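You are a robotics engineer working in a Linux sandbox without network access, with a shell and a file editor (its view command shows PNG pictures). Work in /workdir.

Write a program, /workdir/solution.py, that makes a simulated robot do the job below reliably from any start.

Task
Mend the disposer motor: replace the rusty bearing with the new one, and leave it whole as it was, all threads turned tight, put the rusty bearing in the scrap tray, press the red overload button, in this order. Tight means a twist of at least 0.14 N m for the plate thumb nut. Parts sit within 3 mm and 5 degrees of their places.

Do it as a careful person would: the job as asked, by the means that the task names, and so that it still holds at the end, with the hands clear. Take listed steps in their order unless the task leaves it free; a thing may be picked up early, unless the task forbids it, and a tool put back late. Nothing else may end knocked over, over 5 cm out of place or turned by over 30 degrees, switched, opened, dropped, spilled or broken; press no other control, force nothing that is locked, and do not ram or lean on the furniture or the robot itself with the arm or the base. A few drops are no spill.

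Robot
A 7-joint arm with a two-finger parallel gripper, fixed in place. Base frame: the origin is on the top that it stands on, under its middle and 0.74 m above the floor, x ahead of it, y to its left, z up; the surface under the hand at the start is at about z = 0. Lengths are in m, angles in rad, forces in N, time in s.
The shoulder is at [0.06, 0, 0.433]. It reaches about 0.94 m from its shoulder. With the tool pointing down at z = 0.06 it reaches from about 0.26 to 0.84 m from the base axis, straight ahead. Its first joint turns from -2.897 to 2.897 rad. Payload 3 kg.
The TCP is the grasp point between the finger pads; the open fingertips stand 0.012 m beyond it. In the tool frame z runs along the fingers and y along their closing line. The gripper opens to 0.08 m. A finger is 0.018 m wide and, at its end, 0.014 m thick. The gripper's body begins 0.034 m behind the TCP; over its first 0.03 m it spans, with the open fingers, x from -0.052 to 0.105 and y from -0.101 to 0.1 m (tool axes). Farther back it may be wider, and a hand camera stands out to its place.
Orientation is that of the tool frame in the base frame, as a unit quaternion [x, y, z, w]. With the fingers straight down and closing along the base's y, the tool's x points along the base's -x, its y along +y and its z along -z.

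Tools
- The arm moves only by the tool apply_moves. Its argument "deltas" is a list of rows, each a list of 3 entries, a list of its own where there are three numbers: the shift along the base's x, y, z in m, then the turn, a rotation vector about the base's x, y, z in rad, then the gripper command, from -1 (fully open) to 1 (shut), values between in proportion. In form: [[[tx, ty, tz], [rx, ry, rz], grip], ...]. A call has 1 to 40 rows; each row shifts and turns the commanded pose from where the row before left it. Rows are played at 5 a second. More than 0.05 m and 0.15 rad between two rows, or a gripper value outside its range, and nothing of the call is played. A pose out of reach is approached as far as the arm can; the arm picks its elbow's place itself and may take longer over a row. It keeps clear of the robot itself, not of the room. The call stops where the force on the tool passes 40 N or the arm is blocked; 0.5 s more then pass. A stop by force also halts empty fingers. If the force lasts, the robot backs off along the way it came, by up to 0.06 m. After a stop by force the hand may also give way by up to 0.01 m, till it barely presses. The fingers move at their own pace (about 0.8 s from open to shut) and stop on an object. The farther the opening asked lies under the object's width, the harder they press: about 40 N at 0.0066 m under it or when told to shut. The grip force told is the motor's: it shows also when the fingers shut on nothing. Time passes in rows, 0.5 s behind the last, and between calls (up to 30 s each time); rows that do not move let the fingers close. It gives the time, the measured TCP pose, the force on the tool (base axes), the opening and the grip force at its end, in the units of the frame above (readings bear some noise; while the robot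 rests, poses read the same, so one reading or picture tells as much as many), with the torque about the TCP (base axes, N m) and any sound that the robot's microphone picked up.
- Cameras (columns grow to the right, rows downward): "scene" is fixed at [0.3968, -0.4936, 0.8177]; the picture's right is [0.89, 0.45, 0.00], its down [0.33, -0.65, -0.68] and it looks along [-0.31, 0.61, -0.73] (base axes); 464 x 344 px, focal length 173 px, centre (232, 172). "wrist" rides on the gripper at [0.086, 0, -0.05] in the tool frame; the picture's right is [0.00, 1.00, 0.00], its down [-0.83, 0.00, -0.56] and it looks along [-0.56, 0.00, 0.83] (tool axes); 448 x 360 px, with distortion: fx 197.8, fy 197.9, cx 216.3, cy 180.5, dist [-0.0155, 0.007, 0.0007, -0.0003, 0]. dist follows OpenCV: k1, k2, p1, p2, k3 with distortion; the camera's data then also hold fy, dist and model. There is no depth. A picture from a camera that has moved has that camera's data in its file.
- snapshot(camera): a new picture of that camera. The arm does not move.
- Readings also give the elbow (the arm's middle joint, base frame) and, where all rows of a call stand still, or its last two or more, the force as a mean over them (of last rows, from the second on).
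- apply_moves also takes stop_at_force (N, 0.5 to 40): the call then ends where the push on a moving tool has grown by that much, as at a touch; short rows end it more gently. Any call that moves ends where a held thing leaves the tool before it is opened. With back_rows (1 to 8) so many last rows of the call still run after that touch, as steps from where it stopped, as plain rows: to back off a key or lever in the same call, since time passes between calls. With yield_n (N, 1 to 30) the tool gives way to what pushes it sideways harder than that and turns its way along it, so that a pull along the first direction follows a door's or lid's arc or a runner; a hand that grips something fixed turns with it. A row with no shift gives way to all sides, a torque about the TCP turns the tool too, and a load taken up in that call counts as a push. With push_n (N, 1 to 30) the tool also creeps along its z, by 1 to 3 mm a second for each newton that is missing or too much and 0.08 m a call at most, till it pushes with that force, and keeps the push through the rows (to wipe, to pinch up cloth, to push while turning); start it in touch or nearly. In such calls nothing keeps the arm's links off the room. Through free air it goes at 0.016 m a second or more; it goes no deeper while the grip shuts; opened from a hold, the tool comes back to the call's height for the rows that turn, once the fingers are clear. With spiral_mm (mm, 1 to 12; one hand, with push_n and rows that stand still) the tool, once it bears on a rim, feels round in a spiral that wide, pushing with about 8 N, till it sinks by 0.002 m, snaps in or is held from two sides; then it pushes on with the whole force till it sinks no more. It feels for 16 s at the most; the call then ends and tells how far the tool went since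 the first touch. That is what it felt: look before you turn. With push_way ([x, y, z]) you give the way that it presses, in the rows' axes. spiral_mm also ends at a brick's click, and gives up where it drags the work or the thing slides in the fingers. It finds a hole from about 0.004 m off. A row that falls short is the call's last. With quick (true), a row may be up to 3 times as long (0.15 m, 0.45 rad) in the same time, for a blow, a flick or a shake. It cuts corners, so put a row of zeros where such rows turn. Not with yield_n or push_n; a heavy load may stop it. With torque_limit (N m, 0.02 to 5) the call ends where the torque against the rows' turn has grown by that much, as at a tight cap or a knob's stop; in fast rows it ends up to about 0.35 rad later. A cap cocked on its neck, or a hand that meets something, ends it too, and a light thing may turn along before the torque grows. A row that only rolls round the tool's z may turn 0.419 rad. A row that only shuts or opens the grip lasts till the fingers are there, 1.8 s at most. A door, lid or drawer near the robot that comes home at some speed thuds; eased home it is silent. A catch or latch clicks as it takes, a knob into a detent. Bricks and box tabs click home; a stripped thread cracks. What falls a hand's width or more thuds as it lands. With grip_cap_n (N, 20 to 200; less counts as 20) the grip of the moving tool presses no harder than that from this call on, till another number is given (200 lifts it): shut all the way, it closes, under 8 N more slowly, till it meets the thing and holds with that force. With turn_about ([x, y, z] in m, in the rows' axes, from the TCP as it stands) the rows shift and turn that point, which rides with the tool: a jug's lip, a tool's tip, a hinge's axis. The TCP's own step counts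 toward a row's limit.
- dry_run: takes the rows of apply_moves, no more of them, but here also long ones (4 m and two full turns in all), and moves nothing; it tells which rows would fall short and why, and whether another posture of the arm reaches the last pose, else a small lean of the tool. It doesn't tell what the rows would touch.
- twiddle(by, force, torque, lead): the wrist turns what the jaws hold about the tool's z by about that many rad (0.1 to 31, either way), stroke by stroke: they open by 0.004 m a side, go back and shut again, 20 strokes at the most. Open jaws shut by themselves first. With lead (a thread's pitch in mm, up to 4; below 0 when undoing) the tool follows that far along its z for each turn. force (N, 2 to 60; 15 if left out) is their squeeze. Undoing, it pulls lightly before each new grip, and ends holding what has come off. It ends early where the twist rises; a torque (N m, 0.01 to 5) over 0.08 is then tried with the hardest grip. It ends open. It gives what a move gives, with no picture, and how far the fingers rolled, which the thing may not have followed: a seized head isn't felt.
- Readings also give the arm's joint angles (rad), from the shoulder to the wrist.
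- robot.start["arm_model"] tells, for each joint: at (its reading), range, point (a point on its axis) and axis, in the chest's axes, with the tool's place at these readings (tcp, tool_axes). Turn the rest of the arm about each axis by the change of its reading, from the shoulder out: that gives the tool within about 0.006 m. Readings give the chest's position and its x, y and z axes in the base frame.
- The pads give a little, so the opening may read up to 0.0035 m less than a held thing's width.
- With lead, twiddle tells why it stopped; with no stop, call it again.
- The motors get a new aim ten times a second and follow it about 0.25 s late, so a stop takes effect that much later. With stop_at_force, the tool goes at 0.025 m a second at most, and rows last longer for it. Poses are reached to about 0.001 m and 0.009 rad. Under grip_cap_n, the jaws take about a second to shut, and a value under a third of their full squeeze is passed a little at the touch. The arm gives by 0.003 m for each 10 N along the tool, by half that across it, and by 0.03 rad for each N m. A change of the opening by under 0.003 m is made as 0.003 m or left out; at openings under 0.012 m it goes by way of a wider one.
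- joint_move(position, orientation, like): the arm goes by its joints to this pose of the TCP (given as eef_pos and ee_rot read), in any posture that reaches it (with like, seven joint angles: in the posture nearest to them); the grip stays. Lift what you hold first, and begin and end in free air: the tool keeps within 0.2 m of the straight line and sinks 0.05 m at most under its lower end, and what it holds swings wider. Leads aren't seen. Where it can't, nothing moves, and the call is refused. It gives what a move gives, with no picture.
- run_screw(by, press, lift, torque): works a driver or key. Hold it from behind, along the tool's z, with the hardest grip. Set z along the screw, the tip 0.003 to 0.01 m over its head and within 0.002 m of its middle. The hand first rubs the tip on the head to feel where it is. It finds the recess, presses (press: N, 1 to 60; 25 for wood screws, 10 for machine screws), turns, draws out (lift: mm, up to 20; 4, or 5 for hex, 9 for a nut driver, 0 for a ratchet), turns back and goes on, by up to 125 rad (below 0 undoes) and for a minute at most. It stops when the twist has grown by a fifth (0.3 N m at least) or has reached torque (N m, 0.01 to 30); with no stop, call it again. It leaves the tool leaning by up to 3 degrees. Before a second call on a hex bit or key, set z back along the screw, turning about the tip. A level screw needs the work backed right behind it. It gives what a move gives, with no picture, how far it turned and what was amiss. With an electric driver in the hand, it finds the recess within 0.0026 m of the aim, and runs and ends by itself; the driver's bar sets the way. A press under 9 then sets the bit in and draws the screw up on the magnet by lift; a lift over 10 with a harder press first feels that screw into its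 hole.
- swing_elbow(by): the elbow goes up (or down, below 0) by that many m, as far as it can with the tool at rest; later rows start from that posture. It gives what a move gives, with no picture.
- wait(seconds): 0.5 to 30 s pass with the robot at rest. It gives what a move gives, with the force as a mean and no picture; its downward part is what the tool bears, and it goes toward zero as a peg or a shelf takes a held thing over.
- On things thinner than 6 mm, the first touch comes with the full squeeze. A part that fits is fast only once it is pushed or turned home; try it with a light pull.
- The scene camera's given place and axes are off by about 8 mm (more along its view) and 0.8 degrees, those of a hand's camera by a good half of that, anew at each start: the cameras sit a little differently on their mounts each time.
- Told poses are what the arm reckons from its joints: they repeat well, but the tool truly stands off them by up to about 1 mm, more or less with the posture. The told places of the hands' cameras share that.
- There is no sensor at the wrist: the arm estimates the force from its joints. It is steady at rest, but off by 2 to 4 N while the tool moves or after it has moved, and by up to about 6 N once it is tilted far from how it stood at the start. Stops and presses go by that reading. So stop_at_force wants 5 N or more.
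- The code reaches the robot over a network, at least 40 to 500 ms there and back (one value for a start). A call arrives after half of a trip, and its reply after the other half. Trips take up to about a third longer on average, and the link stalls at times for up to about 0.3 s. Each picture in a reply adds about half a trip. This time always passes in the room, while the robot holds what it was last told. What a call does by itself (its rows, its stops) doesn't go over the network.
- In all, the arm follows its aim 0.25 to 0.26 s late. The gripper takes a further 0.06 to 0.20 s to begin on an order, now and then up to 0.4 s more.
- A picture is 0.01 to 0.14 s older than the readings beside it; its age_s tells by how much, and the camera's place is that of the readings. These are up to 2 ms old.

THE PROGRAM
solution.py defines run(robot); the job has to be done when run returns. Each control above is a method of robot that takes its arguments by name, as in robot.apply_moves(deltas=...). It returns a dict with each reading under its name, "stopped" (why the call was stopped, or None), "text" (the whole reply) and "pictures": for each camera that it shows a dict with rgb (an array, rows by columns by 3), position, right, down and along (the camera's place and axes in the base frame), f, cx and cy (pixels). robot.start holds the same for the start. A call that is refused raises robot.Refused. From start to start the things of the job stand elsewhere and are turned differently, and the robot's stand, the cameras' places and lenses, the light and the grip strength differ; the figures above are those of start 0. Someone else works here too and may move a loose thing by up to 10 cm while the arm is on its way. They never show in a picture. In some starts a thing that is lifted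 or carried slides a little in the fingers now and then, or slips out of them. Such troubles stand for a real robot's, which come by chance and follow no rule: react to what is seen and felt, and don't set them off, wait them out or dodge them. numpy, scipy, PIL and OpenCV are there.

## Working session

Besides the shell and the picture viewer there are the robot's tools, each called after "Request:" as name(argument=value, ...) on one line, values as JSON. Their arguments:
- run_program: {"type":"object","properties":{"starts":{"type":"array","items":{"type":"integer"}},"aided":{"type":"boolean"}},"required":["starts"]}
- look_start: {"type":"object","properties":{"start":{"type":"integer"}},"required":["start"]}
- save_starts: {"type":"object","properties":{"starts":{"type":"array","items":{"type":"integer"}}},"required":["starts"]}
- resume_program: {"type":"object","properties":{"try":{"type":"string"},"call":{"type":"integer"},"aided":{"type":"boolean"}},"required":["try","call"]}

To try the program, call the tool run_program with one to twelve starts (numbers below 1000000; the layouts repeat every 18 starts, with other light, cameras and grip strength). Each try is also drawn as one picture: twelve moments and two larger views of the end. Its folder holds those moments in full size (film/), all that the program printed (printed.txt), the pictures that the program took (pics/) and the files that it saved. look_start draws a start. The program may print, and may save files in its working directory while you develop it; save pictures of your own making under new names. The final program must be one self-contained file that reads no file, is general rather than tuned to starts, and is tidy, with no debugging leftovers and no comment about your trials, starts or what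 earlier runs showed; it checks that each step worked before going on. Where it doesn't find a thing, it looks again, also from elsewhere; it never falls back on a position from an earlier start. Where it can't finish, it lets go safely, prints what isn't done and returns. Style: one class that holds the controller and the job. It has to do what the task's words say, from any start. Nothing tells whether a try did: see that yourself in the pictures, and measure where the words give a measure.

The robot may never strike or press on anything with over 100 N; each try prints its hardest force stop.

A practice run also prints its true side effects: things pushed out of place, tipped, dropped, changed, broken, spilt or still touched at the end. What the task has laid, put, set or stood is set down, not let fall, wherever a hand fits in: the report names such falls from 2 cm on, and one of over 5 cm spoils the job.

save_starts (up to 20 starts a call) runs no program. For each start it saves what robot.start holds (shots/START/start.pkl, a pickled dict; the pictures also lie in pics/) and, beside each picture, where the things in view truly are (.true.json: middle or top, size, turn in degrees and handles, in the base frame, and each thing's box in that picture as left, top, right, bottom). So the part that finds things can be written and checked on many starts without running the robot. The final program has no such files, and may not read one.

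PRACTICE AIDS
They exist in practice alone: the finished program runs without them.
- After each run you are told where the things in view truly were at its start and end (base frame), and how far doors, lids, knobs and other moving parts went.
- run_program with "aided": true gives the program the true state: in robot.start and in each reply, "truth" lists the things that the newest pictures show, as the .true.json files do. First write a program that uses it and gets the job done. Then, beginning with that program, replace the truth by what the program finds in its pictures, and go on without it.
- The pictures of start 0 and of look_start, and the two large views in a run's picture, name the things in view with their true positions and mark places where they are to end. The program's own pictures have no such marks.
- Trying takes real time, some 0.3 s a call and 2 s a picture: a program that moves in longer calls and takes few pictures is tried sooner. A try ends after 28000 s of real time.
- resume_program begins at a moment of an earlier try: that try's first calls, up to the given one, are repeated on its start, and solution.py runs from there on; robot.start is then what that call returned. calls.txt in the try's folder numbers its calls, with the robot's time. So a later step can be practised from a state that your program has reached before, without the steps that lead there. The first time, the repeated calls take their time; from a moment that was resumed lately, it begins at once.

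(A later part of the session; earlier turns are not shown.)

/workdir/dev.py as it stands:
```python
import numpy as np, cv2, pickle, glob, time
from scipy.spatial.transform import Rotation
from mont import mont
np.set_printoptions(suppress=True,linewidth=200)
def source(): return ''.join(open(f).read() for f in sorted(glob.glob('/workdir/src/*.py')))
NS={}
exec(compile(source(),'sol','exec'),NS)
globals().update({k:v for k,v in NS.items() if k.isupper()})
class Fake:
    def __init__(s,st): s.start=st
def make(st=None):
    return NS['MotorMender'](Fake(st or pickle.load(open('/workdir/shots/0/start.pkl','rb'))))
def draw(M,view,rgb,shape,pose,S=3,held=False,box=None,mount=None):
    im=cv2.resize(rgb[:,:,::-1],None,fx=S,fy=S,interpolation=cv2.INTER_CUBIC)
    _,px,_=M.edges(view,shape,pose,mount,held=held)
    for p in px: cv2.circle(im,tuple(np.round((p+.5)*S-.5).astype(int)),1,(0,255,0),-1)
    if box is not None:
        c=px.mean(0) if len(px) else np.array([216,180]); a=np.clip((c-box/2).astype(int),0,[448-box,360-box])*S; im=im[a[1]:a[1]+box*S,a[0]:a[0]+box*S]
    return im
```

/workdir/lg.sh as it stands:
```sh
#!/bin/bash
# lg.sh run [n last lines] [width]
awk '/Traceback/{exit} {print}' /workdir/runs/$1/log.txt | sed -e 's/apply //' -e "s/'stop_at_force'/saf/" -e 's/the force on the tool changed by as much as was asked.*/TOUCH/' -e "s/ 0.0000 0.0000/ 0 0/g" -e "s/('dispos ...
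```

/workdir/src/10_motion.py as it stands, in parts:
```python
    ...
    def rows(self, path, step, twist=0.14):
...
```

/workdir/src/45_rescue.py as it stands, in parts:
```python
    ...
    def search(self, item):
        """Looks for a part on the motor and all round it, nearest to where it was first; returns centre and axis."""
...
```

View /workdir/runs/024_start53/film.png

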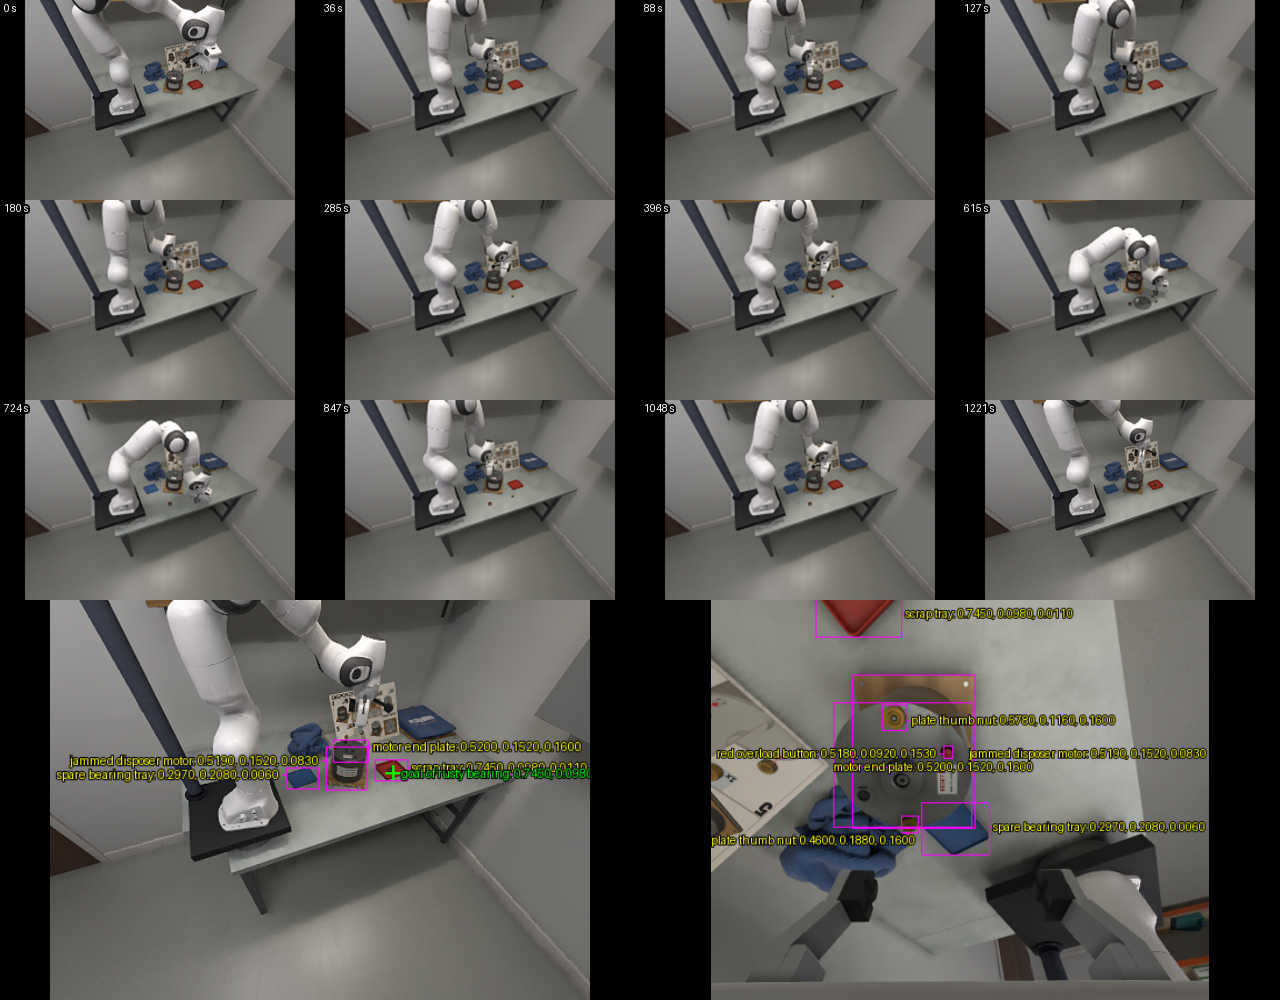

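```bash
cd /workdir && for s in 46 49 52; do echo "=== $s"; n=$(grep -n "passed its limit" runs/024_start$s/log.txt | head -1 | cut -d: -f1); sed -n "$((n-12)),$((n+8))p" runs/024_start$s/log.txt | sed -e 's/apply //' -e "s/'stop_at_force'/saf/" -e 's/the force on the tool changed by as much as was asked.*/TOUCH/' | cut -c1-330; done
```

```text
=== 46
 < check_hold True [-0.9 -0.5 13.3] [ 0.002 -0.001]
 #373 t=606 n=3  p=[0.3296 0.1570 0.1867] f=[0.4,-0.5,0.0] tz=-0.02 gap=0.0203 j=[-0.6,-0.1,1.3,3.0,0.5,0.2,-1.3]
 #374 snap
 fit (view374) d= [0.0, -0.2, 0.0, -0.6, 0.0, 0.0] 0.76
 fit (view374) d= [0.1, 0.1, 0.0, 0.0, 0.0, -0.1] 0.70
 < check_hold True [-1.  -0.6 13.3] [ 0.002 -0.001]
 #375 t=608 n=2  p=[0.3295 0.1561 0.1832] f=[-1.8,1.3,-0.2] tz=0.05 gap=0.0203 j=[-0.6,-0.1,1.3,3.0,0.4,0.2,-1.3]
 #376 t=608 n=2  p=[0.3307 0.1568 0.1842] f=[-1.5,1.2,0.2] tz=0.05 gap=0.0203 j=[-0.6,-0.1,1.3,3.0,0.5,0.2,-1.3]
 #377 t=610 n=2  p=[0.3293 0.1562 0.1839] f=[-0.5,1.6,0.5] tz=0.01 gap=0.0203 j=[-0.6,-0.1,1.3,3.0,0.5,0.2,-1.3]
 #378 t=611 n=2  p=[0.3306 0.1566 0.1851] f=[-0.9,0.8,1.2] tz=0.07 gap=0.0203 j=[-0.6,-0.1,1.3,3.0,0.5,0.2,-1.3]
 > thread_on near stud
  #379 t=612 n=9 {saf: 6} p=[0.3303 0.1566 0.1779] f=[0.3,0.5,0.1] tz=-0.09 gap=0.0203 j=[-0.8,-0.0,1.4,3.0,0.2,0.2,-1.1] stopped in row 4: TOUCH
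  #380 t=616 n=3 {'push_n': 6,'spiral_mm': 4} p=[0.3303 0.1597 0.1721] f=[-1.1,2.6,2.0] tz=-0.12 gap=0.0203 j=[-0.7,0.1,1.1,3.0,-0.3,0.2,-0.7] stopped in row 3: the force on the tool passed its limit at 54 N (the readings are from after the stop); the commanded pose is now the measured one
 < thread_on -0.001184
 > tighten near stud
  #381 t=619 n=3  p=[0.3303 0.1597 0.1721] f=[1.7,0.1,-0.1] tz=-0.08 gap=0.0293 j=[-0.7,0.1,1.1,3.0,-0.3,0.2,-0.7]
  #382 t=621 n=8  p=[0.3302 0.1593 0.1722] f=[1.0,-0.4,-1.0] tz=-0.02 gap=0.0293 j=[-0.9,0.1,1.2,2.9,-0.6,0.2,-2.7]
  #383 t=622 n=2  p=[0.3300 0.1597 0.1742] f=[1.0,-1.1,-1.0] tz=0.00 gap=0.0293 j=[-1.0,0.1,1.3,2.9,-0.6,0.2,-2.7]
  #384 t=624 n=4  p=[0.3306 0.1589 0.1742] f=[2.0,-4.2,-0.6] tz=0.01 gap=0.0211 j=[-1.0,0.1,1.3,2.9,-0.6,0.2,-2.7]
  #385 t=625 n=2  p=[0.3306 0.1589 0.1742] f=[2.0,-4.2,-0.6] tz=0.01 gap=0.0211 j=[-1.0,0.1,1.3,2.9,-0.6,0.2,-2.7]
  #386 t=628 n=13  p=[0.3295 0.1588 0.1734] f=[-3.3,-3.9,5.9] tz=-0.02 gap=0.0211 j=[-0.4,0.0,0.9,3.0,-0.1,0.2,0.9]
=== 49
 < check_hold True [-0.3 -0.5 13.8] [0.    0.002]
 #381 t=622 n=3  p=[0.3392 0.1427 0.1871] f=[-2.3,0.6,0.8] tz=0.03 gap=0.0202 j=[-0.7,-0.2,1.4,3.0,0.6,0.3,-1.6]
 #382 snap
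 fit (view382) d= [-0.1, 0.0, 0.4, 1.2, 0.0, 0.0] 0.69
 fit (view382) d= [-0.1, 0.7, 0.0, 0.0, -1.0, 0.2] 0.72
 < check_hold True [-1.  -0.4 13.7] [-0.001  0.001]
 #383 t=623 n=2  p=[0.3391 0.1422 0.1846] f=[0.1,0.8,2.2] tz=0.15 gap=0.0202 j=[-0.8,-0.1,1.4,3.0,0.6,0.2,-1.5]
 #384 t=624 n=2  p=[0.3390 0.1422 0.1846] f=[0.2,0.8,2.2] tz=0.16 gap=0.0202 j=[-0.8,-0.1,1.4,3.0,0.6,0.2,-1.5]
 #385 t=626 n=2  p=[0.3384 0.1412 0.1845] f=[1.2,1.1,-1.1] tz=0.07 gap=0.0202 j=[-0.8,-0.1,1.4,3.0,0.6,0.2,-1.5]
 #386 t=626 n=2  p=[0.3390 0.1423 0.1846] f=[-0.5,0.5,-0.1] tz=-0.05 gap=0.0202 j=[-0.8,-0.1,1.4,3.0,0.6,0.2,-1.5]
 > thread_on near stud
  #387 t=628 n=9 {saf: 6} p=[0.3392 0.1426 0.1781] f=[-3.1,3.5,2.4] tz=-0.07 gap=0.0202 j=[-1.0,-0.1,1.6,3.0,0.4,0.2,-1.4] stopped in row 4: TOUCH
  #388 t=630 n=3 {'push_n': 6,'spiral_mm': 4} p=[0.3379 0.1439 0.1723] f=[-5.0,0.2,6.7] tz=0.12 gap=0.0202 j=[-1.3,-0.1,1.9,3.0,0.4,0.2,-1.4] the tool went since the first touch: [-0.001, 0.0005, -0.0049] stopped in row 3: the force on the tool passed its limit at 40 N (the readings are from after the stop); the commanded pose i
 < thread_on -0.001452
 > tighten near stud
  #389 t=632 n=3  p=[0.3379 0.1439 0.1723] f=[-2.1,2.0,-0.8] tz=0.14 gap=0.0292 j=[-1.3,-0.1,1.9,3.0,0.4,0.2,-1.4]
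  #390 t=634 n=6  p=[0.3375 0.1438 0.1723] f=[-1.1,-0.2,1.4] tz=-0.13 gap=0.0292 j=[-1.6,-0.0,2.1,3.0,0.1,0.2,-2.7]
  #391 t=635 n=2  p=[0.3381 0.1439 0.1737] f=[-1.4,0.5,2.6] tz=-0.12 gap=0.0292 j=[-1.6,-0.0,2.1,3.0,0.1,0.1,-2.7]
  #392 t=637 n=4  p=[0.3377 0.1429 0.1735] f=[-2.8,-2.7,3.2] tz=-0.08 gap=0.0209 j=[-1.6,-0.0,2.1,3.0,0.1,0.1,-2.7]
  #393 t=638 n=2  p=[0.3377 0.1429 0.1735] f=[-9.4,-4.1,16.8] tz=-0.09 gap=0.0209 j=[-1.6,-0.0,2.1,3.0,0.1,0.1,-2.7]
  #394 t=641 n=13  p=[0.3369 0.1431 0.1719] f=[-4.8,-0.2,0.1] tz=-0.16 gap=0.0202 j=[-1.0,-0.5,1.8,2.9,1.3,0.5,0.4]
=== 52
 < check_hold True [-1.1 -0.1 13.4] [ 0.003 -0.001]
 #383 t=608 n=3  p=[0.1301 0.3396 0.1869] f=[0.9,1.7,-0.7] tz=0.16 gap=0.0207 j=[0.6,0.0,0.8,2.9,-0.1,0.2,-1.0]
 #384 snap
 fit (view384) d= [-0.0, 0.0, 0.1, -1.5, 0.0, 0.0] 0.69
 fit (view384) d= [-0.0, -0.3, -0.0, 0.0, -0.7, -0.3] 0.64
 < check_hold True [-0.9  0.1 13.4] [ 0.002 -0.002]
 #385 t=609 n=2  p=[0.1298 0.3397 0.1840] f=[1.9,2.0,0.0] tz=0.12 gap=0.0207 j=[0.6,0.0,0.8,2.9,-0.1,0.2,-1.0]
 #386 t=610 n=2  p=[0.1298 0.3397 0.1840] f=[1.8,2.0,-0.1] tz=0.12 gap=0.0207 j=[0.6,0.0,0.8,2.9,-0.1,0.2,-1.0]
 #387 t=611 n=2  p=[0.1297 0.3398 0.1839] f=[2.4,1.8,-0.3] tz=0.14 gap=0.0207 j=[0.6,0.0,0.8,2.9,-0.2,0.2,-0.9]
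 #388 t=612 n=2  p=[0.1296 0.3392 0.1848] f=[2.1,2.0,-1.3] tz=0.08 gap=0.0207 j=[0.6,0.0,0.8,2.9,-0.1,0.2,-0.9]
 > thread_on near stud
  #389 t=613 n=9 {saf: 6} p=[0.1299 0.3395 0.1787] f=[0.9,1.5,-0.5] tz=0.04 gap=0.0207 j=[0.6,0.1,0.7,2.9,-0.2,0.2,-0.9] stopped in row 4: TOUCH
  #390 t=621 n=3 {'push_n': 6,'spiral_mm': 4} p=[0.1263 0.3350 0.1726] f=[0.2,3.1,3.1] tz=0.10 gap=0.0204 j=[0.6,0.1,0.7,2.9,-0.3,0.2,-0.8] the tool went since the first touch: [-0.0039, -0.0045, -0.0061] stopped in row 3: the force on the tool passed its limit at 45 N (the readings are from after the stop); the commanded pose i
 < thread_on -0.0007867
 > tighten near stud
  #391 t=623 n=3  p=[0.1263 0.3349 0.1726] f=[1.0,3.1,0.0] tz=0.08 gap=0.0292 j=[0.6,0.1,0.7,2.9,-0.3,0.2,-0.8]
  #392 t=625 n=7  p=[0.1262 0.3349 0.1723] f=[0.3,3.1,0.4] tz=0.05 gap=0.0292 j=[0.1,0.2,1.1,2.8,-0.7,0.3,-2.6]
  #393 t=626 n=2  p=[0.1261 0.3352 0.1739] f=[0.4,3.2,-0.1] tz=0.02 gap=0.0292 j=[0.1,0.2,1.1,2.9,-0.7,0.3,-2.6]
  #394 t=627 n=4  p=[0.1265 0.3351 0.1739] f=[2.8,2.5,0.1] tz=-0.01 gap=0.0207 j=[0.1,0.2,1.1,2.9,-0.7,0.3,-2.6]
  #395 t=628 n=2  p=[0.1265 0.3351 0.1739] f=[1.1,0.4,8.2] tz=0.00 gap=0.0207 j=[0.1,0.2,1.1,2.9,-0.7,0.3,-2.6]
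  #396 t=631 n=12  p=[0.1263 0.3347 0.1735] f=[0.6,2.3,-0.6] tz=0.01 gap=0.0207 j=[0.8,0.1,0.5,2.9,-0.2,0.2,0.8]
```

```bash
cd /workdir && ./lg.sh 024_start53 32 200; cat show.py
```

```text
 #645 snap
 > set_down ([0.7446 0.0979 0.0040],[0.7248 0.0951 0.0040],[0.7644 0.1008 0.0040])
  #646 dry every row is in reach
  #647 t=1185 n=10  p=[0.7445 0.0982 0.2150] f=[0.4,-1.5,-0.8] tz=-0.05 gap=0.034 j=[-0.2,0.7,0.4,1.6,-0.3,0.8,-0.7]
  #648 dry every row is in reach
  #649 t=1188 n=9  p=[0.7446 0.0977 0.0573] f=[0.3,-1.1,-1.5] tz=-0.15 gap=0.034 j=[-0.1,1.1,0.3,1.5,-0.4,0.7,-0.6]
  < go_down [0.7447 0.0977 0.0173 1.0000 -0.0000]
  #650 snap
  fit (view650) d= [-0.3, -0.1, 0.1, 0.0, 1.1, -0.7] 0.54
  < check_hold True [ 0.   0.5 13.3] [-0.001  0.   ]
  #651 t=1189 n=2  p=[0.7443 0.0983 0.0370] f=[-0.1,1.1,-0.8] tz=-0.07 gap=0.034 j=[-0.1,1.1,0.3,1.5,-0.4,0.6,-0.6]
  #652 t=1192 n=11 {saf: 7} p=[0.7450 0.0979 0.0165] f=[-0.1,-0.6,1.4] tz=0.01 gap=0.034 j=[-0.1,1.2,0.3,1.4,-0.4,0.6,-0.6] stopped in row 9: TOUCH
  #653 t=1193 n=3  p=[0.7450 0.0979 0.0165] f=[-0.2,-0.5,1.1] tz=0.01 gap=0.0488 j=[-0.1,1.2,0.3,1.4,-0.4,0.6,-0.6]
  #654 t=1196 n=9  p=[0.7446 0.0980 0.2149] f=[1.3,-2.3,0.3] tz=-0.14 gap=0.0488 j=[-0.2,0.7,0.4,1.6,-0.3,0.9,-0.7]
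 #655 t=1198 n=8  p=[0.7441 0.0981 0.2151] f=[1.3,-1.2,-0.9] tz=-0.29 gap=0.0488 j=[-0.0,0.7,0.2,1.6,-0.2,0.8,0.1]
 #656 snap
> press_button
 #657 t=1203 n=19  p=[0.5195 0.1518 0.2148] f=[-0.8,-1.6,0.5] tz=-0.26 gap=0.0488 j=[-0.5,0.3,0.8,2.4,-0.5,0.5,-2.0]
 #658 snap
 fit (view658) d= [-0.1, -0.1, 0.1, -4.0, 0.0, 0.0] 0.69
 #659 t=1205 n=4  p=[0.5196 0.1519 0.2148] f=[-0.9,-1.7,0.5] tz=-0.25 gap=0.0 j=[-0.5,0.3,0.8,2.4,-0.5,0.5,-2.0]
 #660 t=1206 n=3  p=[0.5139 0.0851 0.1747] f=[-0.2,-1.0,-1.0] tz=-0.05 gap=0.0 j=[-0.6,0.4,0.7,2.5,-0.6,0.4,-2.0]
 #661 t=1207 n=2  p=[0.5139 0.0864 0.1746] f=[-2.0,-1.3,-0.5] tz=-0.15 gap=0.0 j=[-0.6,0.4,0.7,2.5,-0.6,0.4,-2.0]
 #662 t=1208 n=2  p=[0.5149 0.0862 0.1752] f=[-0.8,-1.7,-3.1] tz=-0.11 gap=0.0 j=[-0.6,0.4,0.7,2.5,-0.6,0.4,-2.0]
 #663 t=1210 n=2  p=[0.5150 0.0862 0.1754] f=[-0.8,-1.6,-3.1] tz=-0.11 gap=0.0 j=[-0.6,0.4,0.7,2.5,-0.6,0.4,-2.0]
 #664 t=1213 n=12 {saf: 15} p=[0.5146 0.0855 0.1669] f=[-0.4,0.7,5.4] tz=-0.01 gap=0.0 j=[-0.5,0.4,0.6,2.5,-0.6,0.4,-2.0] heard: click
 #665 t=1214 n=3  p=[0.5143 0.0861 0.2147] f=[-1.2,-1.1,-3.2] tz=-0.20 gap=0.0 j=[-0.7,0.2,0.8,2.5,-0.4,0.5,-2.1]
#666 t=1216 n=3  p=[0.5144 0.0859 0.2147] f=[-1.2,-1.1,-3.2] tz=-0.20 gap=0.0141 j=[-0.7,0.2,0.8,2.5,-0.4,0.5,-2.1]
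#667 swing t=1217 n=0 {'by': 0.2} p=[0.5144 0.0859 0.2147] f=[-1.1,-1.9,-2.0] tz=-0.19 gap=0.0141 j=[-0.3,0.2,0.5,2.5,-0.2,0.5,-2.3] out of reach, approached as far as the arm can: row 1
#668 t=1219 n=3  p=[0.5145 0.0859 0.2148] f=[-1.1,-1.9,-1.9] tz=-0.18 gap=0.0799 j=[-0.3,0.2,0.5,2.5,-0.2,0.5,-2.3]
#669 t=1221 n=4  p=[0.5144 0.0862 0.3305] f=[0.4,-1.9,-0.8] tz=-0.22 gap=0.0799 j=[-0.3,-0.1,0.5,2.5,0.1,0.8,-2.5]
mount [-0.0022 -0.0023 -0.0098 0.0008 0.0036 0.0053]
from t4 import *
# show.py out-size run:n:name[:half] ...   crops round the true place of a thing
ims=[]
for a in sys.argv[1:]:
    run,n,name,*h=a.split(':'); L=looks(run); l=L[int(n)]; M,v,rgb=restore(l); half=int(h[0]) if h else 60
    T=[t for m in sorted(L,key=lambda m:abs(m-int(n))) for t in L[m]['truth'] or [] if name in t['name']]
    if name=='nut': T=sorted([t for t in l['truth'] if name in t['name']],key=lambda t:np.linalg.norm(t['centre'][:2]-M.motor[:2]))
    c=np.clip(M.project(v,np.array(T[0]['centre'])),0,(447,359)).astype(int)
    im=cv2.copyMakeBorder(rgb,half,half,half,half,cv2.BORDER_CONSTANT)[c[1]:c[1]+2*half,c[0]:c[0]+2*half]
    ims.append(cv2.resize(im,(300,300),interpolation=cv2.INTER_CUBIC)); print(a,T[0]['centre'],T[0].get('tilt'))
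while len(ims)>4 and len(ims)%4: ims.append(ims[0]*0)
cv2.imwrite('/tmp/a.png',np.vstack([np.hstack(ims[k:k+4]) for k in range(0,len(ims),4)])[:,:,::-1])
```

```bash
cd /workdir && for s in 37 38 39 42 43 44 45 46 47 49 52 53; do echo "== $s"; awk '/> thread_on/{name=$3; on=1; printf "  %s:", name; next} /< thread_on/{on=0; print " ->", $3} on{ match($0,/p=\[[^]]*\]/); p=substr($0,RSTART+2,RLENGTH-2); if ($0 ~ /spiral/) printf " SPIRAL"; printf " %s", p; if ($0 ~ /passed its/) printf " FORCE"}' runs/024_start$s/log.txt | grep -E "SPIRAL"; done; n=$(grep -n "passed its limit" runs/024_start46/log.txt | head -1 | cut -d: -f1);  sed -n "$((n+8)),$((n+260))p" runs/024_start46/log.txt | grep -E "twidd|n=1[0-9]|!!|> |< |fit" | sed -e 's/apply //' | cut -c1-250 | head -70
```

```text
== 37
  collar: [0.4601 0.0625 0.1772] SPIRAL [0.4591 0.0622 0.1498] -> -0.0008529
  near: [0.3909 0.0681 0.1783] SPIRAL [0.3908 0.0703 0.1728] -> -0.0004064
  far: [0.5277 0.0551 0.1791] SPIRAL [0.5275 0.0553 0.1743] -> -6.787e-05
== 38
  near: [0.2344 0.4381 0.1795] SPIRAL [0.2324 0.4374 0.1737] -> -0.0004093
== 39
  collar: [0.4799 0.2212 0.1766] SPIRAL [0.4800 0.2222 0.1494] -> -0.001117
== 42
  near: [0.1091 0.4827 0.1792] SPIRAL [0.1072 0.4825 0.1735] -> -0.0003763
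== 43
  far: [0.5742 0.1094 0.1790] SPIRAL [0.5736 0.1096 0.1739] -> -5.554e-05
== 44
== 45
  near: [0.3804 -0.0807 0.1798] SPIRAL [0.3812 -0.0795 0.1742] -> 0.0001439
== 46
  near: [0.3303 0.1566 0.1779] SPIRAL [0.3303 0.1597 0.1721] FORCE -> -0.001184
== 47
  collar: [0.2748 0.4703 0.1770] SPIRAL [0.2744 0.4697 0.1501] -> -0.0003537
  near: [0.2457 0.4077 0.1784] SPIRAL [0.2459 0.4076 0.1740] -> 9.479e-05
  far: [0.3062 0.5322 0.1796] SPIRAL [0.3054 0.5321 0.1744] -> 9.72e-05
== 49
  near: [0.3392 0.1426 0.1781] SPIRAL [0.3379 0.1439 0.1723] FORCE -> -0.001452
  far: [0.4748 0.1493 0.1788] SPIRAL [0.4744 0.1498 0.1738] -> -0.0002324
== 52
  collar: [0.1758 0.3917 0.1769] SPIRAL [0.1748 0.3910 0.1497] -> -0.001178
  near: [0.1299 0.3395 0.1787] SPIRAL [0.1263 0.3350 0.1726] FORCE -> -0.0007867
  far: [0.2185 0.4378 0.1796] SPIRAL [0.2170 0.4385 0.1736] -> -0.0006853
== 53
  near: [0.4614 0.1876 0.1791] SPIRAL [0.4603 0.1876 0.1747] -> -4.876e-05
  #386 t=628 n=13  p=[0.3295 0.1588 0.1734] f=[-3.3,-3.9,5.9] tz=-0.02 gap=0.0211 j=[-0.4,0.0,0.9,3.0,-0.1,0.2,0.9]
  #388 t=632 n=12  p=[0.3299 0.1596 0.1734] f=[-1.5,0.4,0.3] tz=-0.22 gap=0.0293 j=[-0.9,0.1,1.3,2.9,-0.7,0.2,-2.5]
  #392 t=639 n=12  p=[0.3295 0.1585 0.1727] f=[-8.5,-3.4,13.8] tz=0.00 gap=0.0211 j=[-0.3,0.0,0.8,3.0,-0.1,0.2,0.8]
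  #394 t=645 n=12  p=[0.3302 0.1596 0.1732] f=[0.1,-0.1,0.3] tz=-0.11 gap=0.0293 j=[-0.9,0.1,1.3,2.9,-0.6,0.2,-2.5]
  #398 t=652 n=12  p=[0.3294 0.1587 0.1720] f=[-1.9,-1.7,-0.5] tz=-0.28 gap=0.0211 j=[-0.3,0.0,0.8,3.0,-0.1,0.2,0.8]
  #400 t=656 n=12  p=[0.3302 0.1590 0.1724] f=[-0.6,-0.3,-1.5] tz=-0.05 gap=0.0289 j=[-0.9,0.1,1.2,2.9,-0.6,0.2,-2.5]
  #404 t=663 n=12  p=[0.3290 0.1591 0.1714] f=[-4.5,-5.0,1.2] tz=-0.06 gap=0.0203 j=[-0.2,0.0,0.7,3.0,-0.1,0.2,0.9]
  #406 t=668 n=12  p=[0.3305 0.1595 0.1716] f=[0.4,-0.1,-0.7] tz=-0.08 gap=0.0293 j=[-0.9,0.1,1.2,2.9,-0.7,0.2,-2.5]
  #410 t=675 n=12  p=[0.3291 0.1587 0.1708] f=[-8.0,-1.8,10.3] tz=-0.16 gap=0.0203 j=[-0.2,0.0,0.7,3.0,-0.1,0.2,0.8]
  #412 t=680 n=12  p=[0.3298 0.1594 0.1711] f=[-1.3,1.3,-0.5] tz=-0.16 gap=0.0293 j=[-0.9,0.1,1.2,2.9,-0.7,0.2,-2.5]
  #416 t=687 n=12  p=[0.3293 0.1588 0.1703] f=[-4.5,-3.2,4.8] tz=0.00 gap=0.0203 j=[-0.1,0.0,0.6,3.0,-0.1,0.2,0.9]
  #418 t=692 n=12  p=[0.3300 0.1594 0.1708] f=[0.2,0.5,-1.4] tz=-0.06 gap=0.0293 j=[-0.8,0.1,1.2,2.9,-0.6,0.2,-2.6]
  #422 t=699 n=12  p=[0.3294 0.1588 0.1697] f=[-2.1,-5.9,-0.5] tz=-0.11 gap=0.0203 j=[-0.1,0.0,0.6,3.0,-0.1,0.2,0.9]
  #424 t=704 n=12  p=[0.3299 0.1592 0.1699] f=[-0.4,-0.4,0.3] tz=-0.09 gap=0.0293 j=[-0.7,0.1,1.1,2.9,-0.6,0.2,-2.6]
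  #428 t=711 n=12  p=[0.3289 0.1590 0.1691] f=[-4.6,-1.5,3.9] tz=-0.13 gap=0.0203 j=[-0.1,0.0,0.6,3.0,-0.1,0.1,0.9]
  #430 t=717 n=12  p=[0.3303 0.1597 0.1694] f=[-0.6,-0.1,-0.9] tz=-0.26 gap=0.0293 j=[-0.7,0.1,1.0,3.0,-0.5,0.2,-2.6]
  #434 t=724 n=12  p=[0.3290 0.1589 0.1683] f=[-6.3,0.7,2.1] tz=-0.23 gap=0.0203 j=[0.0,0.0,0.5,3.0,-0.1,0.1,0.9]
  #436 t=728 n=12  p=[0.3306 0.1595 0.1689] f=[-0.1,0.6,-0.5] tz=-0.22 gap=0.0293 j=[-0.6,0.1,1.0,3.0,-0.4,0.2,-2.7]
  #440 t=735 n=13  p=[0.3287 0.1591 0.1685] f=[-10.2,-1.3,9.0] tz=-0.25 gap=0.0203 j=[0.1,0.0,0.4,3.0,-0.1,0.1,1.0]
  #443 twidd t=753 n=0 {'by': 1.4,'force': 25,'torque': 0.18} p=[0.3297 0.1585 0.1685] f=[0.2,0.1,-2.3] tz=-0.18 gap=0.0328 j=[-0.1,0.0,0.6,3.0,-0.2,0.1,-1.1] fingers rolled: 0.192 strokes: 2 stopped: the twist at the wrist rose to the torque asked f
  #450 t=764 n=13  p=[0.3298 0.1586 0.1684] f=[-0.9,-4.7,2.1] tz=0.27 gap=0.0207 j=[0.2,0.0,0.3,3.0,-0.1,0.1,1.0]
  #453 twidd t=785 n=0 {'by': 1.4,'force': 25,'torque': 0.18} p=[0.3291 0.1587 0.1676] f=[0.3,0.2,-0.2] tz=0.02 gap=0.0331 j=[0.1,0.0,0.4,3.0,-0.1,0.1,0.1] fingers rolled: 1.396 strokes: 3
  #456 t=790 n=10  p=[0.3304 0.1602 0.1680] f=[0.9,-1.3,0.2] tz=-0.01 gap=0.0293 j=[-0.3,0.1,0.8,3.0,-0.3,0.1,-2.8]
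  #460 t=797 n=13  p=[0.3304 0.1584 0.1682] f=[-1.7,-4.3,4.2] tz=0.20 gap=0.0207 j=[0.2,0.0,0.3,3.0,-0.1,0.1,1.1]
  #463 twidd t=817 n=0 {'by': 1.4,'force': 25,'torque': 0.18} p=[0.3290 0.1588 0.1714] f=[-0.3,0.4,-0.2] tz=-0.13 gap=0.0331 j=[0.1,0.0,0.4,3.0,-0.1,0.1,0.1] fingers rolled: 1.396 strokes: 3
  #466 t=822 n=10  p=[0.3304 0.1598 0.1681] f=[0.5,-0.1,0.3] tz=-0.12 gap=0.0293 j=[-0.3,0.1,0.7,3.0,-0.3,0.1,-2.8]
  #470 t=829 n=13  p=[0.3299 0.1586 0.1681] f=[-0.1,-4.1,0.4] tz=0.24 gap=0.0207 j=[0.2,0.0,0.3,3.0,-0.1,0.1,1.1]
  #473 twidd t=845 n=0 {'by': 1.4,'force': 25,'torque': 0.18} p=[0.3287 0.1596 0.1684] f=[-1.0,-0.2,0.2] tz=-0.17 gap=0.0324 j=[-0.1,0.0,0.5,3.0,-0.2,0.1,-1.5] fingers rolled: 0.0 strokes: 2 stopped: the twist at the wrist rose to the torque asked fo
  #480 t=856 n=13  p=[0.3305 0.1582 0.1686] f=[2.0,-6.6,-0.7] tz=0.09 gap=0.0207 j=[0.3,0.0,0.2,3.0,-0.1,0.1,1.1]
  #483 twidd t=878 n=0 {'by': 1.4,'force': 25,'torque': 0.18} p=[0.3290 0.1590 0.1690] f=[0.5,-0.5,-0.5] tz=-0.26 gap=0.0331 j=[0.2,0.0,0.3,3.0,-0.1,0.1,0.1] fingers rolled: 1.396 strokes: 3
  #486 t=882 n=10  p=[0.3310 0.1603 0.1682] f=[-2.0,-0.1,0.1] tz=-0.07 gap=0.0293 j=[-0.2,0.1,0.7,3.0,-0.2,0.1,-2.8]
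  #490 t=890 n=13  p=[0.3303 0.1583 0.1680] f=[-0.4,-5.0,1.4] tz=-0.01 gap=0.0211 j=[0.3,0.0,0.2,3.0,-0.1,0.1,1.1]
  #493 twidd t=906 n=0 {'by': 1.4,'force': 25,'torque': 0.18} p=[0.3292 0.1588 0.1678] f=[1.0,-0.3,1.1] tz=-0.07 gap=0.0328 j=[-0.0,0.0,0.5,3.0,-0.2,0.1,-1.5] fingers rolled: 0.0 strokes: 2 stopped: the twist at the wrist rose to the torque asked for
  #500 t=917 n=13  p=[0.3299 0.1586 0.1682] f=[-0.4,-5.6,-0.5] tz=0.26 gap=0.0207 j=[0.3,0.0,0.2,3.0,-0.1,0.1,1.1]
  #503 twidd t=937 n=0 {'by': 1.4,'force': 25,'torque': 0.18} p=[0.3286 0.1589 0.1687] f=[0.1,-0.2,0.9] tz=-0.19 gap=0.0331 j=[0.2,0.0,0.3,3.0,-0.1,0.1,-0.2] fingers rolled: 1.396 strokes: 3
  #510 t=949 n=13  p=[0.3292 0.1589 0.1684] f=[-0.8,-3.9,2.3] tz=0.23 gap=0.0207 j=[0.3,0.0,0.2,3.0,-0.1,0.1,1.1]
  #513 twidd t=970 n=0 {'by': 1.4,'force': 25,'torque': 0.18} p=[0.3294 0.1599 0.1717] f=[-0.1,0.4,0.5] tz=-0.15 gap=0.0331 j=[0.2,0.0,0.4,3.0,-0.1,0.1,0.1] fingers rolled: 1.396 strokes: 3
  #516 t=974 n=10  p=[0.3304 0.1599 0.1674] f=[0.8,0.7,-0.3] tz=-0.07 gap=0.0293 j=[-0.3,0.1,0.7,3.0,-0.3,0.1,-2.8]
  #520 t=982 n=13  p=[0.3300 0.1588 0.1676] f=[-0.6,-4.8,2.1] tz=0.10 gap=0.0207 j=[0.3,0.0,0.2,3.0,-0.1,0.1,1.1]
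  #523 twidd t=1011 n=0 {'by': 1.4,'force': 25,'torque': 0.18} p=[0.3278 0.1599 0.1717] f=[1.0,2.0,-0.1] tz=-0.08 gap=0.0328 j=[-0.0,0.0,0.5,3.0,-0.1,0.1,-0.9] fingers rolled: 1.187 strokes: 4 stopped: the twist at the wrist rose to the torque asked 
  #530 t=1022 n=13  p=[0.3299 0.1585 0.1683] f=[0.1,-6.7,-0.5] tz=0.34 gap=0.0207 j=[0.2,0.0,0.3,3.0,-0.1,0.1,1.1]
  #533 twidd t=1051 n=0 {'by': 1.4,'force': 25,'torque': 0.18} p=[0.3285 0.1603 0.1684] f=[-0.3,-0.2,-0.1] tz=-0.02 gap=0.0328 j=[0.1,0.0,0.4,3.0,-0.1,0.1,0.3] fingers rolled: 1.396 strokes: 4
  #536 t=1056 n=10  p=[0.3305 0.1598 0.1688] f=[-1.2,-0.3,0.2] tz=-0.13 gap=0.0289 j=[-0.2,0.1,0.7,3.0,-0.3,0.1,-2.7]
  #540 t=1063 n=13  p=[0.3299 0.1582 0.1688] f=[-2.9,-6.6,3.2] tz=0.16 gap=0.0207 j=[0.2,0.0,0.3,3.0,-0.1,0.1,1.0]
  #543 twidd t=1079 n=0 {'by': 1.4,'force': 25,'torque': 0.18} p=[0.3282 0.1580 0.1678] f=[0.5,0.4,-0.7] tz=-0.09 gap=0.0328 j=[-0.0,0.0,0.5,3.0,-0.1,0.1,-1.4] fingers rolled: 0.0 strokes: 2 stopped: the twist at the wrist rose to the torque asked fo
  !! tighten RuntimeError('a thumb nut did not get tight')
 !! put_on RuntimeError('a thumb nut did not get tight')
> put_on near stud nut
 > take_off near stud
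  fit (view549) d= [-3.4, 1.3, -0.2, -14.5, 0.0, 0.0] 0.78
  > unscrew near stud
   #558 t=1101 n=13  p=[0.3279 0.1600 0.1685] f=[-0.6,3.7,0.3] tz=-0.05 gap=0.0203 j=[-0.6,0.1,1.0,3.0,-0.5,0.2,-2.6]
   #560 t=1106 n=12  p=[0.3277 0.1597 0.1682] f=[-0.6,0.9,-0.4] tz=-0.25 gap=0.0296 j=[0.0,0.0,0.4,3.0,-0.1,0.1,0.9]
   #563 t=1112 n=12  p=[0.3279 0.1598 0.1688] f=[-4.5,-1.4,4.3] tz=-0.36 gap=0.0203 j=[-0.5,0.1,1.0,3.0,-0.4,0.2,-2.7]
   #565 t=1116 n=13  p=[0.3274 0.1595 0.1692] f=[1.0,1.9,0.5] tz=-0.09 gap=0.0293 j=[0.0,0.0,0.5,3.0,-0.1,0.1,1.0]
   #568 t=1122 n=13  p=[0.3261 0.1590 0.1699] f=[-9.4,-4.2,12.1] tz=-0.14 gap=0.0203 j=[-0.5,0.1,0.9,3.0,-0.3,0.1,-2.7]
   #570 t=1128 n=13  p=[0.3272 0.1599 0.1701] f=[1.0,-0.7,-0.3] tz=-0.05 gap=0.0293 j=[0.0,0.0,0.5,3.0,-0.1,0.1,1.1]
   #573 t=1134 n=13  p=[0.3275 0.1595 0.1701] f=[0.7,-0.3,-0.5] tz=0.02 gap=0.0203 j=[-0.3,0.0,0.8,3.0,-0.2,0.1,-2.8]
   #575 t=1139 n=13  p=[0.3276 0.1600 0.1703] f=[-0.7,-0.2,-0.4] tz=-0.18 gap=0.0293 j=[0.1,0.0,0.4,3.0,-0.1,0.1,1.1]
   #578 t=1145 n=13  p=[0.3272 0.1592 0.1712] f=[-4.4,-3.1,10.4] tz=-0.26 gap=0.0211 j=[-0.2,0.0,0.7,3.0,-0.1,0.1,-2.8]
   #580 t=1150 n=13  p=[0.3276 0.1601 0.1705] f=[0.3,-0.7,1.7] tz=0.03 gap=0.0289 j=[0.2,0.0,0.4,3.0,-0.1,0.1,1.1]
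   #583 t=1156 n=13  p=[0.3269 0.1594 0.1716] f=[-0.4,-5.2,0.3] tz=-0.16 gap=0.0203 j=[-0.1,0.0,0.6,3.0,-0.1,0.1,-2.8]
   #585 t=1161 n=13  p=[0.3274 0.1595 0.1712] f=[-1.6,0.3,-0.9] tz=-0.08 gap=0.0293 j=[0.2,0.0,0.3,3.0,-0.1,0.1,1.2]
   #588 t=1167 n=13  p=[0.3268 0.1595 0.1724] f=[-9.2,-3.3,13.4] tz=-0.06 gap=0.0211 j=[0.0,0.0,0.5,3.0,-0.0,0.1,-2.9]
   #590 t=1173 n=13  p=[0.3274 0.1596 0.1721] f=[0.8,0.1,1.2] tz=-0.02 gap=0.0289 j=[0.2,0.0,0.3,3.0,-0.1,0.1,1.2]
   #593 t=1179 n=13  p=[0.3273 0.1594 0.1735] f=[-5.4,-4.1,11.1] tz=-0.12 gap=0.0203 j=[0.1,0.0,0.4,3.0,-0.0,0.1,-2.9]
   #595 t=1185 n=13  p=[0.3272 0.1594 0.1726] f=[0.7,-0.8,1.3] tz=-0.11 gap=0.0293 j=[0.2,0.0,0.3,3.0,-0.0,0.1,1.2]
   #598 t=1191 n=13  p=[0.3268 0.1593 0.1740] f=[-4.8,-4.0,6.9] tz=-0.23 gap=0.0211 j=[0.1,0.0,0.4,3.0,-0.0,0.2,-2.9]
   #600 t=1196 n=13  p=[0.3274 0.1596 0.1733] f=[0.0,-1.3,0.2] tz=-0.21 gap=0.0289 j=[0.2,0.0,0.3,3.0,-0.0,0.1,1.2]
   #603 t=1202 n=13  p=[0.3269 0.1595 0.1746] f=[-2.5,-5.1,6.0] tz=-0.20 gap=0.0203 j=[0.2,0.0,0.3,3.0,-0.0,0.2,-2.9]
```

```bash
cd /workdir && cat t4.py; ls runs | sed 's/_start.*//' | uniq -c; grep -B9 -A3 "> thread_on near" runs/018_start0/log.txt 2>/dev/null | cut -c1-420 | head -20; ls runs | grep 018
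```

```text
from dev import *
import json,sys
def looks(run):
    L=pickle.load(open(f'/workdir/runs/{run}/looks.pkl','rb')); F=sorted(glob.glob(f'/workdir/runs/{run}/pics/*_wrist.png'))
    F=F[len(F)-len(L):]
    return {l['n']:dict(l,file=f) for l,f in zip(L,F)}
def restore(l,M=None):
    M=M or make(); M.state=l['state']; M.follow_arm(); M.mount=l['mount'].copy(); M.motor=l['motor']; M.held=l['held']; M.hold=l['hold']; M.fitted=dict(l['fitted']); M.lying=l['lying']; M.calibrated=True
    j=json.load(open(l['file'][:-3]+'json')); j['rgb']=cv2.imread(l['file'])[:,:,::-1].copy()
    v=M.develop(j,l['state']['finger_gap']); v['tool']=M.tool.as_matrix()
    return M,v,j['rgb']
if __name__=='__main__':
  for run in ('011_start2','011_start3','011_start10','011_start17'):
    L=looks(run); ns=[n for n in L if not L[n]['mount'].any()]
    M,v,_=restore(L[ns[0]]); M.calibrated=False; sh=M.motor_shape()
    p=M.sightings(v,sh,M.motor,.15)[0][1]; o=[]
    for n in ns[3:8]:
        M,v,_=restore(L[n]); M.calibrated=False; M.mount[2]+=p[2]
        s=M.sightings(v,sh,M.motor,.13,count=2); o.append((round(s[0][0],2),round(s[0][1][2]*1000,1),round(s[0][1][3],3)) if s else None)
    print(run,p.round(4),o)
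      1 002
      1 003
      1 004
      1 005
      1 006
      1 007
      1 008
      1 009
     12 010
      4 011
      8 012
      1 013
      1 014
      1 015
      7 016
      3 017
     12 018
     10 019
      2 020
      8 021
      2 022
      8 023
     12 024
 #438 apply t=693 n=3  p=[0.4321 0.2291 0.1884] f=[-2.3,1.0,0.3] tz=-0.12 gap=0.0204 j=[0.4,0.2,0.1,2.6,-0.1,0.3,-0.2]
 #439 snap ('disposer motor', [0.483, 0.181, 0.083], -43.0) ('otor end plate', [0.483, 0.182, 0.16], -43.0) ('late thumb nut', [0.432, 0.229, 0.18], -162.0) ('jam scrap', None, 19.0) ('verload button', [0.47, 0.123, 0.153], None) ('e bearing tray', [0.244, 0.137, 0.006], -11.0) ('scrap tray', [0.708, 0.22, 0.011], 19.0)
 fit (view439) d= [-0.2, 0.2, 0.3, -2.5, 0.0, 0.0] 0.65
 fit (view439) d= [0.1, 0.4, 0.0, 0.0, -0.7, 0.5] 0.60
 < check_hold True [-0.2  0.4 14.3] [-0.001  0.003]
 #440 apply t=694 n=2  p=[0.4320 0.2291 0.1855] f=[-1.5,1.1,0.6] tz=-0.22 gap=0.0204 j=[0.4,0.2,0.1,2.6,-0.1,0.3,-0.2]
 #441 apply t=695 n=2  p=[0.4319 0.2292 0.1853] f=[-1.2,0.9,0.7] tz=-0.28 gap=0.0204 j=[0.4,0.2,0.1,2.6,-0.1,0.3,-0.2]
 #442 apply t=696 n=2  p=[0.4334 0.2284 0.1847] f=[-0.9,1.2,-0.1] tz=-0.30 gap=0.0204 j=[0.4,0.2,0.1,2.6,-0.1,0.3,-0.2]
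 #443 apply t=697 n=2  p=[0.4331 0.2293 0.1857] f=[-0.3,0.7,-1.0] tz=-0.34 gap=0.0204 j=[0.4,0.2,0.1,2.6,-0.1,0.3,-0.2]
 > thread_on near stud
  #444 apply t=699 n=9 {'stop_at_force': 6} p=[0.4331 0.2287 0.1749] f=[-0.9,0.2,1.0] tz=-0.15 gap=0.0204 j=[0.4,0.2,0.1,2.6,-0.1,0.3,-0.2] stopped in row 6: the force on the tool changed by as much as was asked; the commanded pose now lies on the row's line, as far along as the tool got
 < thread_on 0.0005804
 > tighten near stud
018_start0
018_start1
018_start10
018_start11
018_start12
018_start13
018_start14
018_start16
018_start2
018_start4
018_start5
018_start6
```

```bash
cd /workdir && cat > t17.py <<'E'
import re,glob,sys,numpy as np
def P(l): return np.array(re.search(r'p=\[([^]]*)\]',l).group(1).split(),float)
def J(l): return np.array(re.search(r'j=\[([^]]*)\]',l).group(1).split(','),float)
for seat in sys.argv[1].split(','):
  print('##',seat); rows=[];tot=0
  for f in sorted(sum([glob.glob(f'runs/{r}_start*/log.txt') for r in sys.argv[2:]],[])):
    L=open(f).read().split('\n')
    for i,l in enumerate(L):
        if '> thread_on '+seat in l:
            j=i+1; calls=[]
            while '< thread_on' not in L[j] and '!!' not in L[j]: calls.append(L[j]); j+=1
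            k=i
            while 'check_hold' not in L[k]: k-=1
            hold=np.array(re.search(r'\[([^]]*)\]',L[k]).group(1).split(),float)
            p0=P(calls[0]); jj=J(calls[0]); pol=np.arctan2(p0[1],p0[0]-.06); yaw=jj[0]+jj[2]+jj[4]-jj[6]
            ex=-np.array([np.cos(yaw),np.sin(yaw)]); ey=np.array([-np.sin(yaw),np.cos(yaw)]); tot+=1
            if len(calls)>1:
                d=(P(calls[1])-p0)[:2]*1000; rows.append((d@ex,d@ey))
                t=[float(re.search(r't=(\d+)',c).group(1)) for c in calls[:2]]
                print(f[5:-8],'r=%.2f'%np.hypot(p0[0]-.06,p0[1]),'yaw-pol %.1f'%(yaw-pol),'hold',hold,'d tool %.1f %.1f'%rows[-1],'dt',t[1]-t[0],len(calls),'FORCE'*('passed its' in calls[1]))
  print(len(rows),'of',tot,'median',np.median(rows,0) if rows else '')
E
python3 t17.py near,far,collar,bearing,plate 018 024 023
```

```text
## near
018_start11 r=0.45 yaw-pol 1.5 hold [-0.1 -0.3 14. ] d tool -1.2 1.9 dt 3.0 2 
018_start14 r=0.43 yaw-pol 1.3 hold [-0.6 -0.3 14.1] d tool -0.7 0.5 dt 5.0 2 
018_start2 r=0.47 yaw-pol 0.6 hold [ 0.2 -0.3 14. ] d tool -0.2 1.2 dt 7.0 2 
018_start6 r=0.49 yaw-pol 0.3 hold [ 0.   0.1 13.8] d tool 0.9 2.4 dt 3.0 2 
024_start37 r=0.34 yaw-pol 3.7 hold [-0.5  0.2 13.2] d tool 1.4 -1.7 dt 4.0 2 
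024_start38 r=0.47 yaw-pol 1.2 hold [-0.8 -0.5 14.1] d tool -1.0 1.9 dt 3.0 2 
024_start42 r=0.49 yaw-pol 0.6 hold [-0.8 -0.3 13.9] d tool -0.8 1.7 dt 4.0 2 
024_start45 r=0.33 yaw-pol 3.5 hold [-0.9 -0.1 14.1] d tool 1.0 -1.1 dt 4.0 2 
024_start46 r=0.31 yaw-pol 1.4 hold [-1.  -0.6 13.3] d tool -2.9 -1.0 dt 4.0 2 FORCE
024_start47 r=0.45 yaw-pol 3.0 hold [-1.2  0.1 13.9] d tool 0.0 0.2 dt 6.0 2 
024_start49 r=0.31 yaw-pol 1.9 hold [-1.  -0.4 13.7] d tool -1.8 -0.1 dt 2.0 2 FORCE
024_start52 r=0.35 yaw-pol 0.6 hold [-0.9  0.1 13.4] d tool 2.6 5.1 dt 8.0 2 FORCE
024_start53 r=0.44 yaw-pol 0.2 hold [-0.8  0.6 14.7] d tool 0.9 0.6 dt 5.0 2 
13 of 22 median [-0.17525775  0.62110672]
## far
018_start14 r=0.57 yaw-pol 1.0 hold [-1.1  0.1 14.2] d tool -3.0 1.9 dt 5.0 2 
018_start4 r=0.51 yaw-pol 0.8 hold [-0.8  0.4 14.3] d tool 0.4 0.4 dt 5.0 2 
024_start37 r=0.47 yaw-pol 0.2 hold [-0.6  0.2 14.4] d tool 0.1 0.3 dt 5.0 2 
024_start43 r=0.53 yaw-pol -0.1 hold [-1.   0.1 13.9] d tool 0.6 0.3 dt 6.0 2 
024_start47 r=0.59 yaw-pol 2.9 hold [-1.4  0.3 14.3] d tool -0.6 -0.5 dt 3.0 2 
024_start49 r=0.44 yaw-pol 0.5 hold [ 0.2 -0.5 14. ] d tool -0.1 0.6 dt 5.0 2 
024_start52 r=0.47 yaw-pol 0.1 hold [ 0.2  0.2 14.3] d tool -0.3 1.6 dt 7.0 2 
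7 of 21 median [-0.07999536  0.3899329 ]
## collar
018_start14 r=0.50 yaw-pol 1.7 hold [ 0.8 -0.  13.7] d tool 0.4 0.8 dt 9.0 2 
024_start37 r=0.40 yaw-pol 3.9 hold [-0.2  0.6 13.6] d tool -0.8 -0.6 dt 7.0 2 
024_start39 r=0.47 yaw-pol 3.2 hold [-1.1  0.4 13.5] d tool 0.6 -0.8 dt 4.0 2 
024_start47 r=0.52 yaw-pol 3.4 hold [-0.3  0.6 13.4] d tool -0.7 -0.3 dt 8.0 2 
024_start52 r=0.41 yaw-pol 0.9 hold [-1.2  0.2 13.9] d tool -0.0 1.2 dt 4.0 2 
5 of 25 median [-0.02255363 -0.26453457]
## bearing
023_start1 r=0.40 yaw-pol 4.1 hold [-1.   0.1 13.5] d tool 0.1 -0.7 dt 8.0 2 
1 of 24 median [ 0.12598687 -0.71001923]
## plate
0 of 22 median 
```

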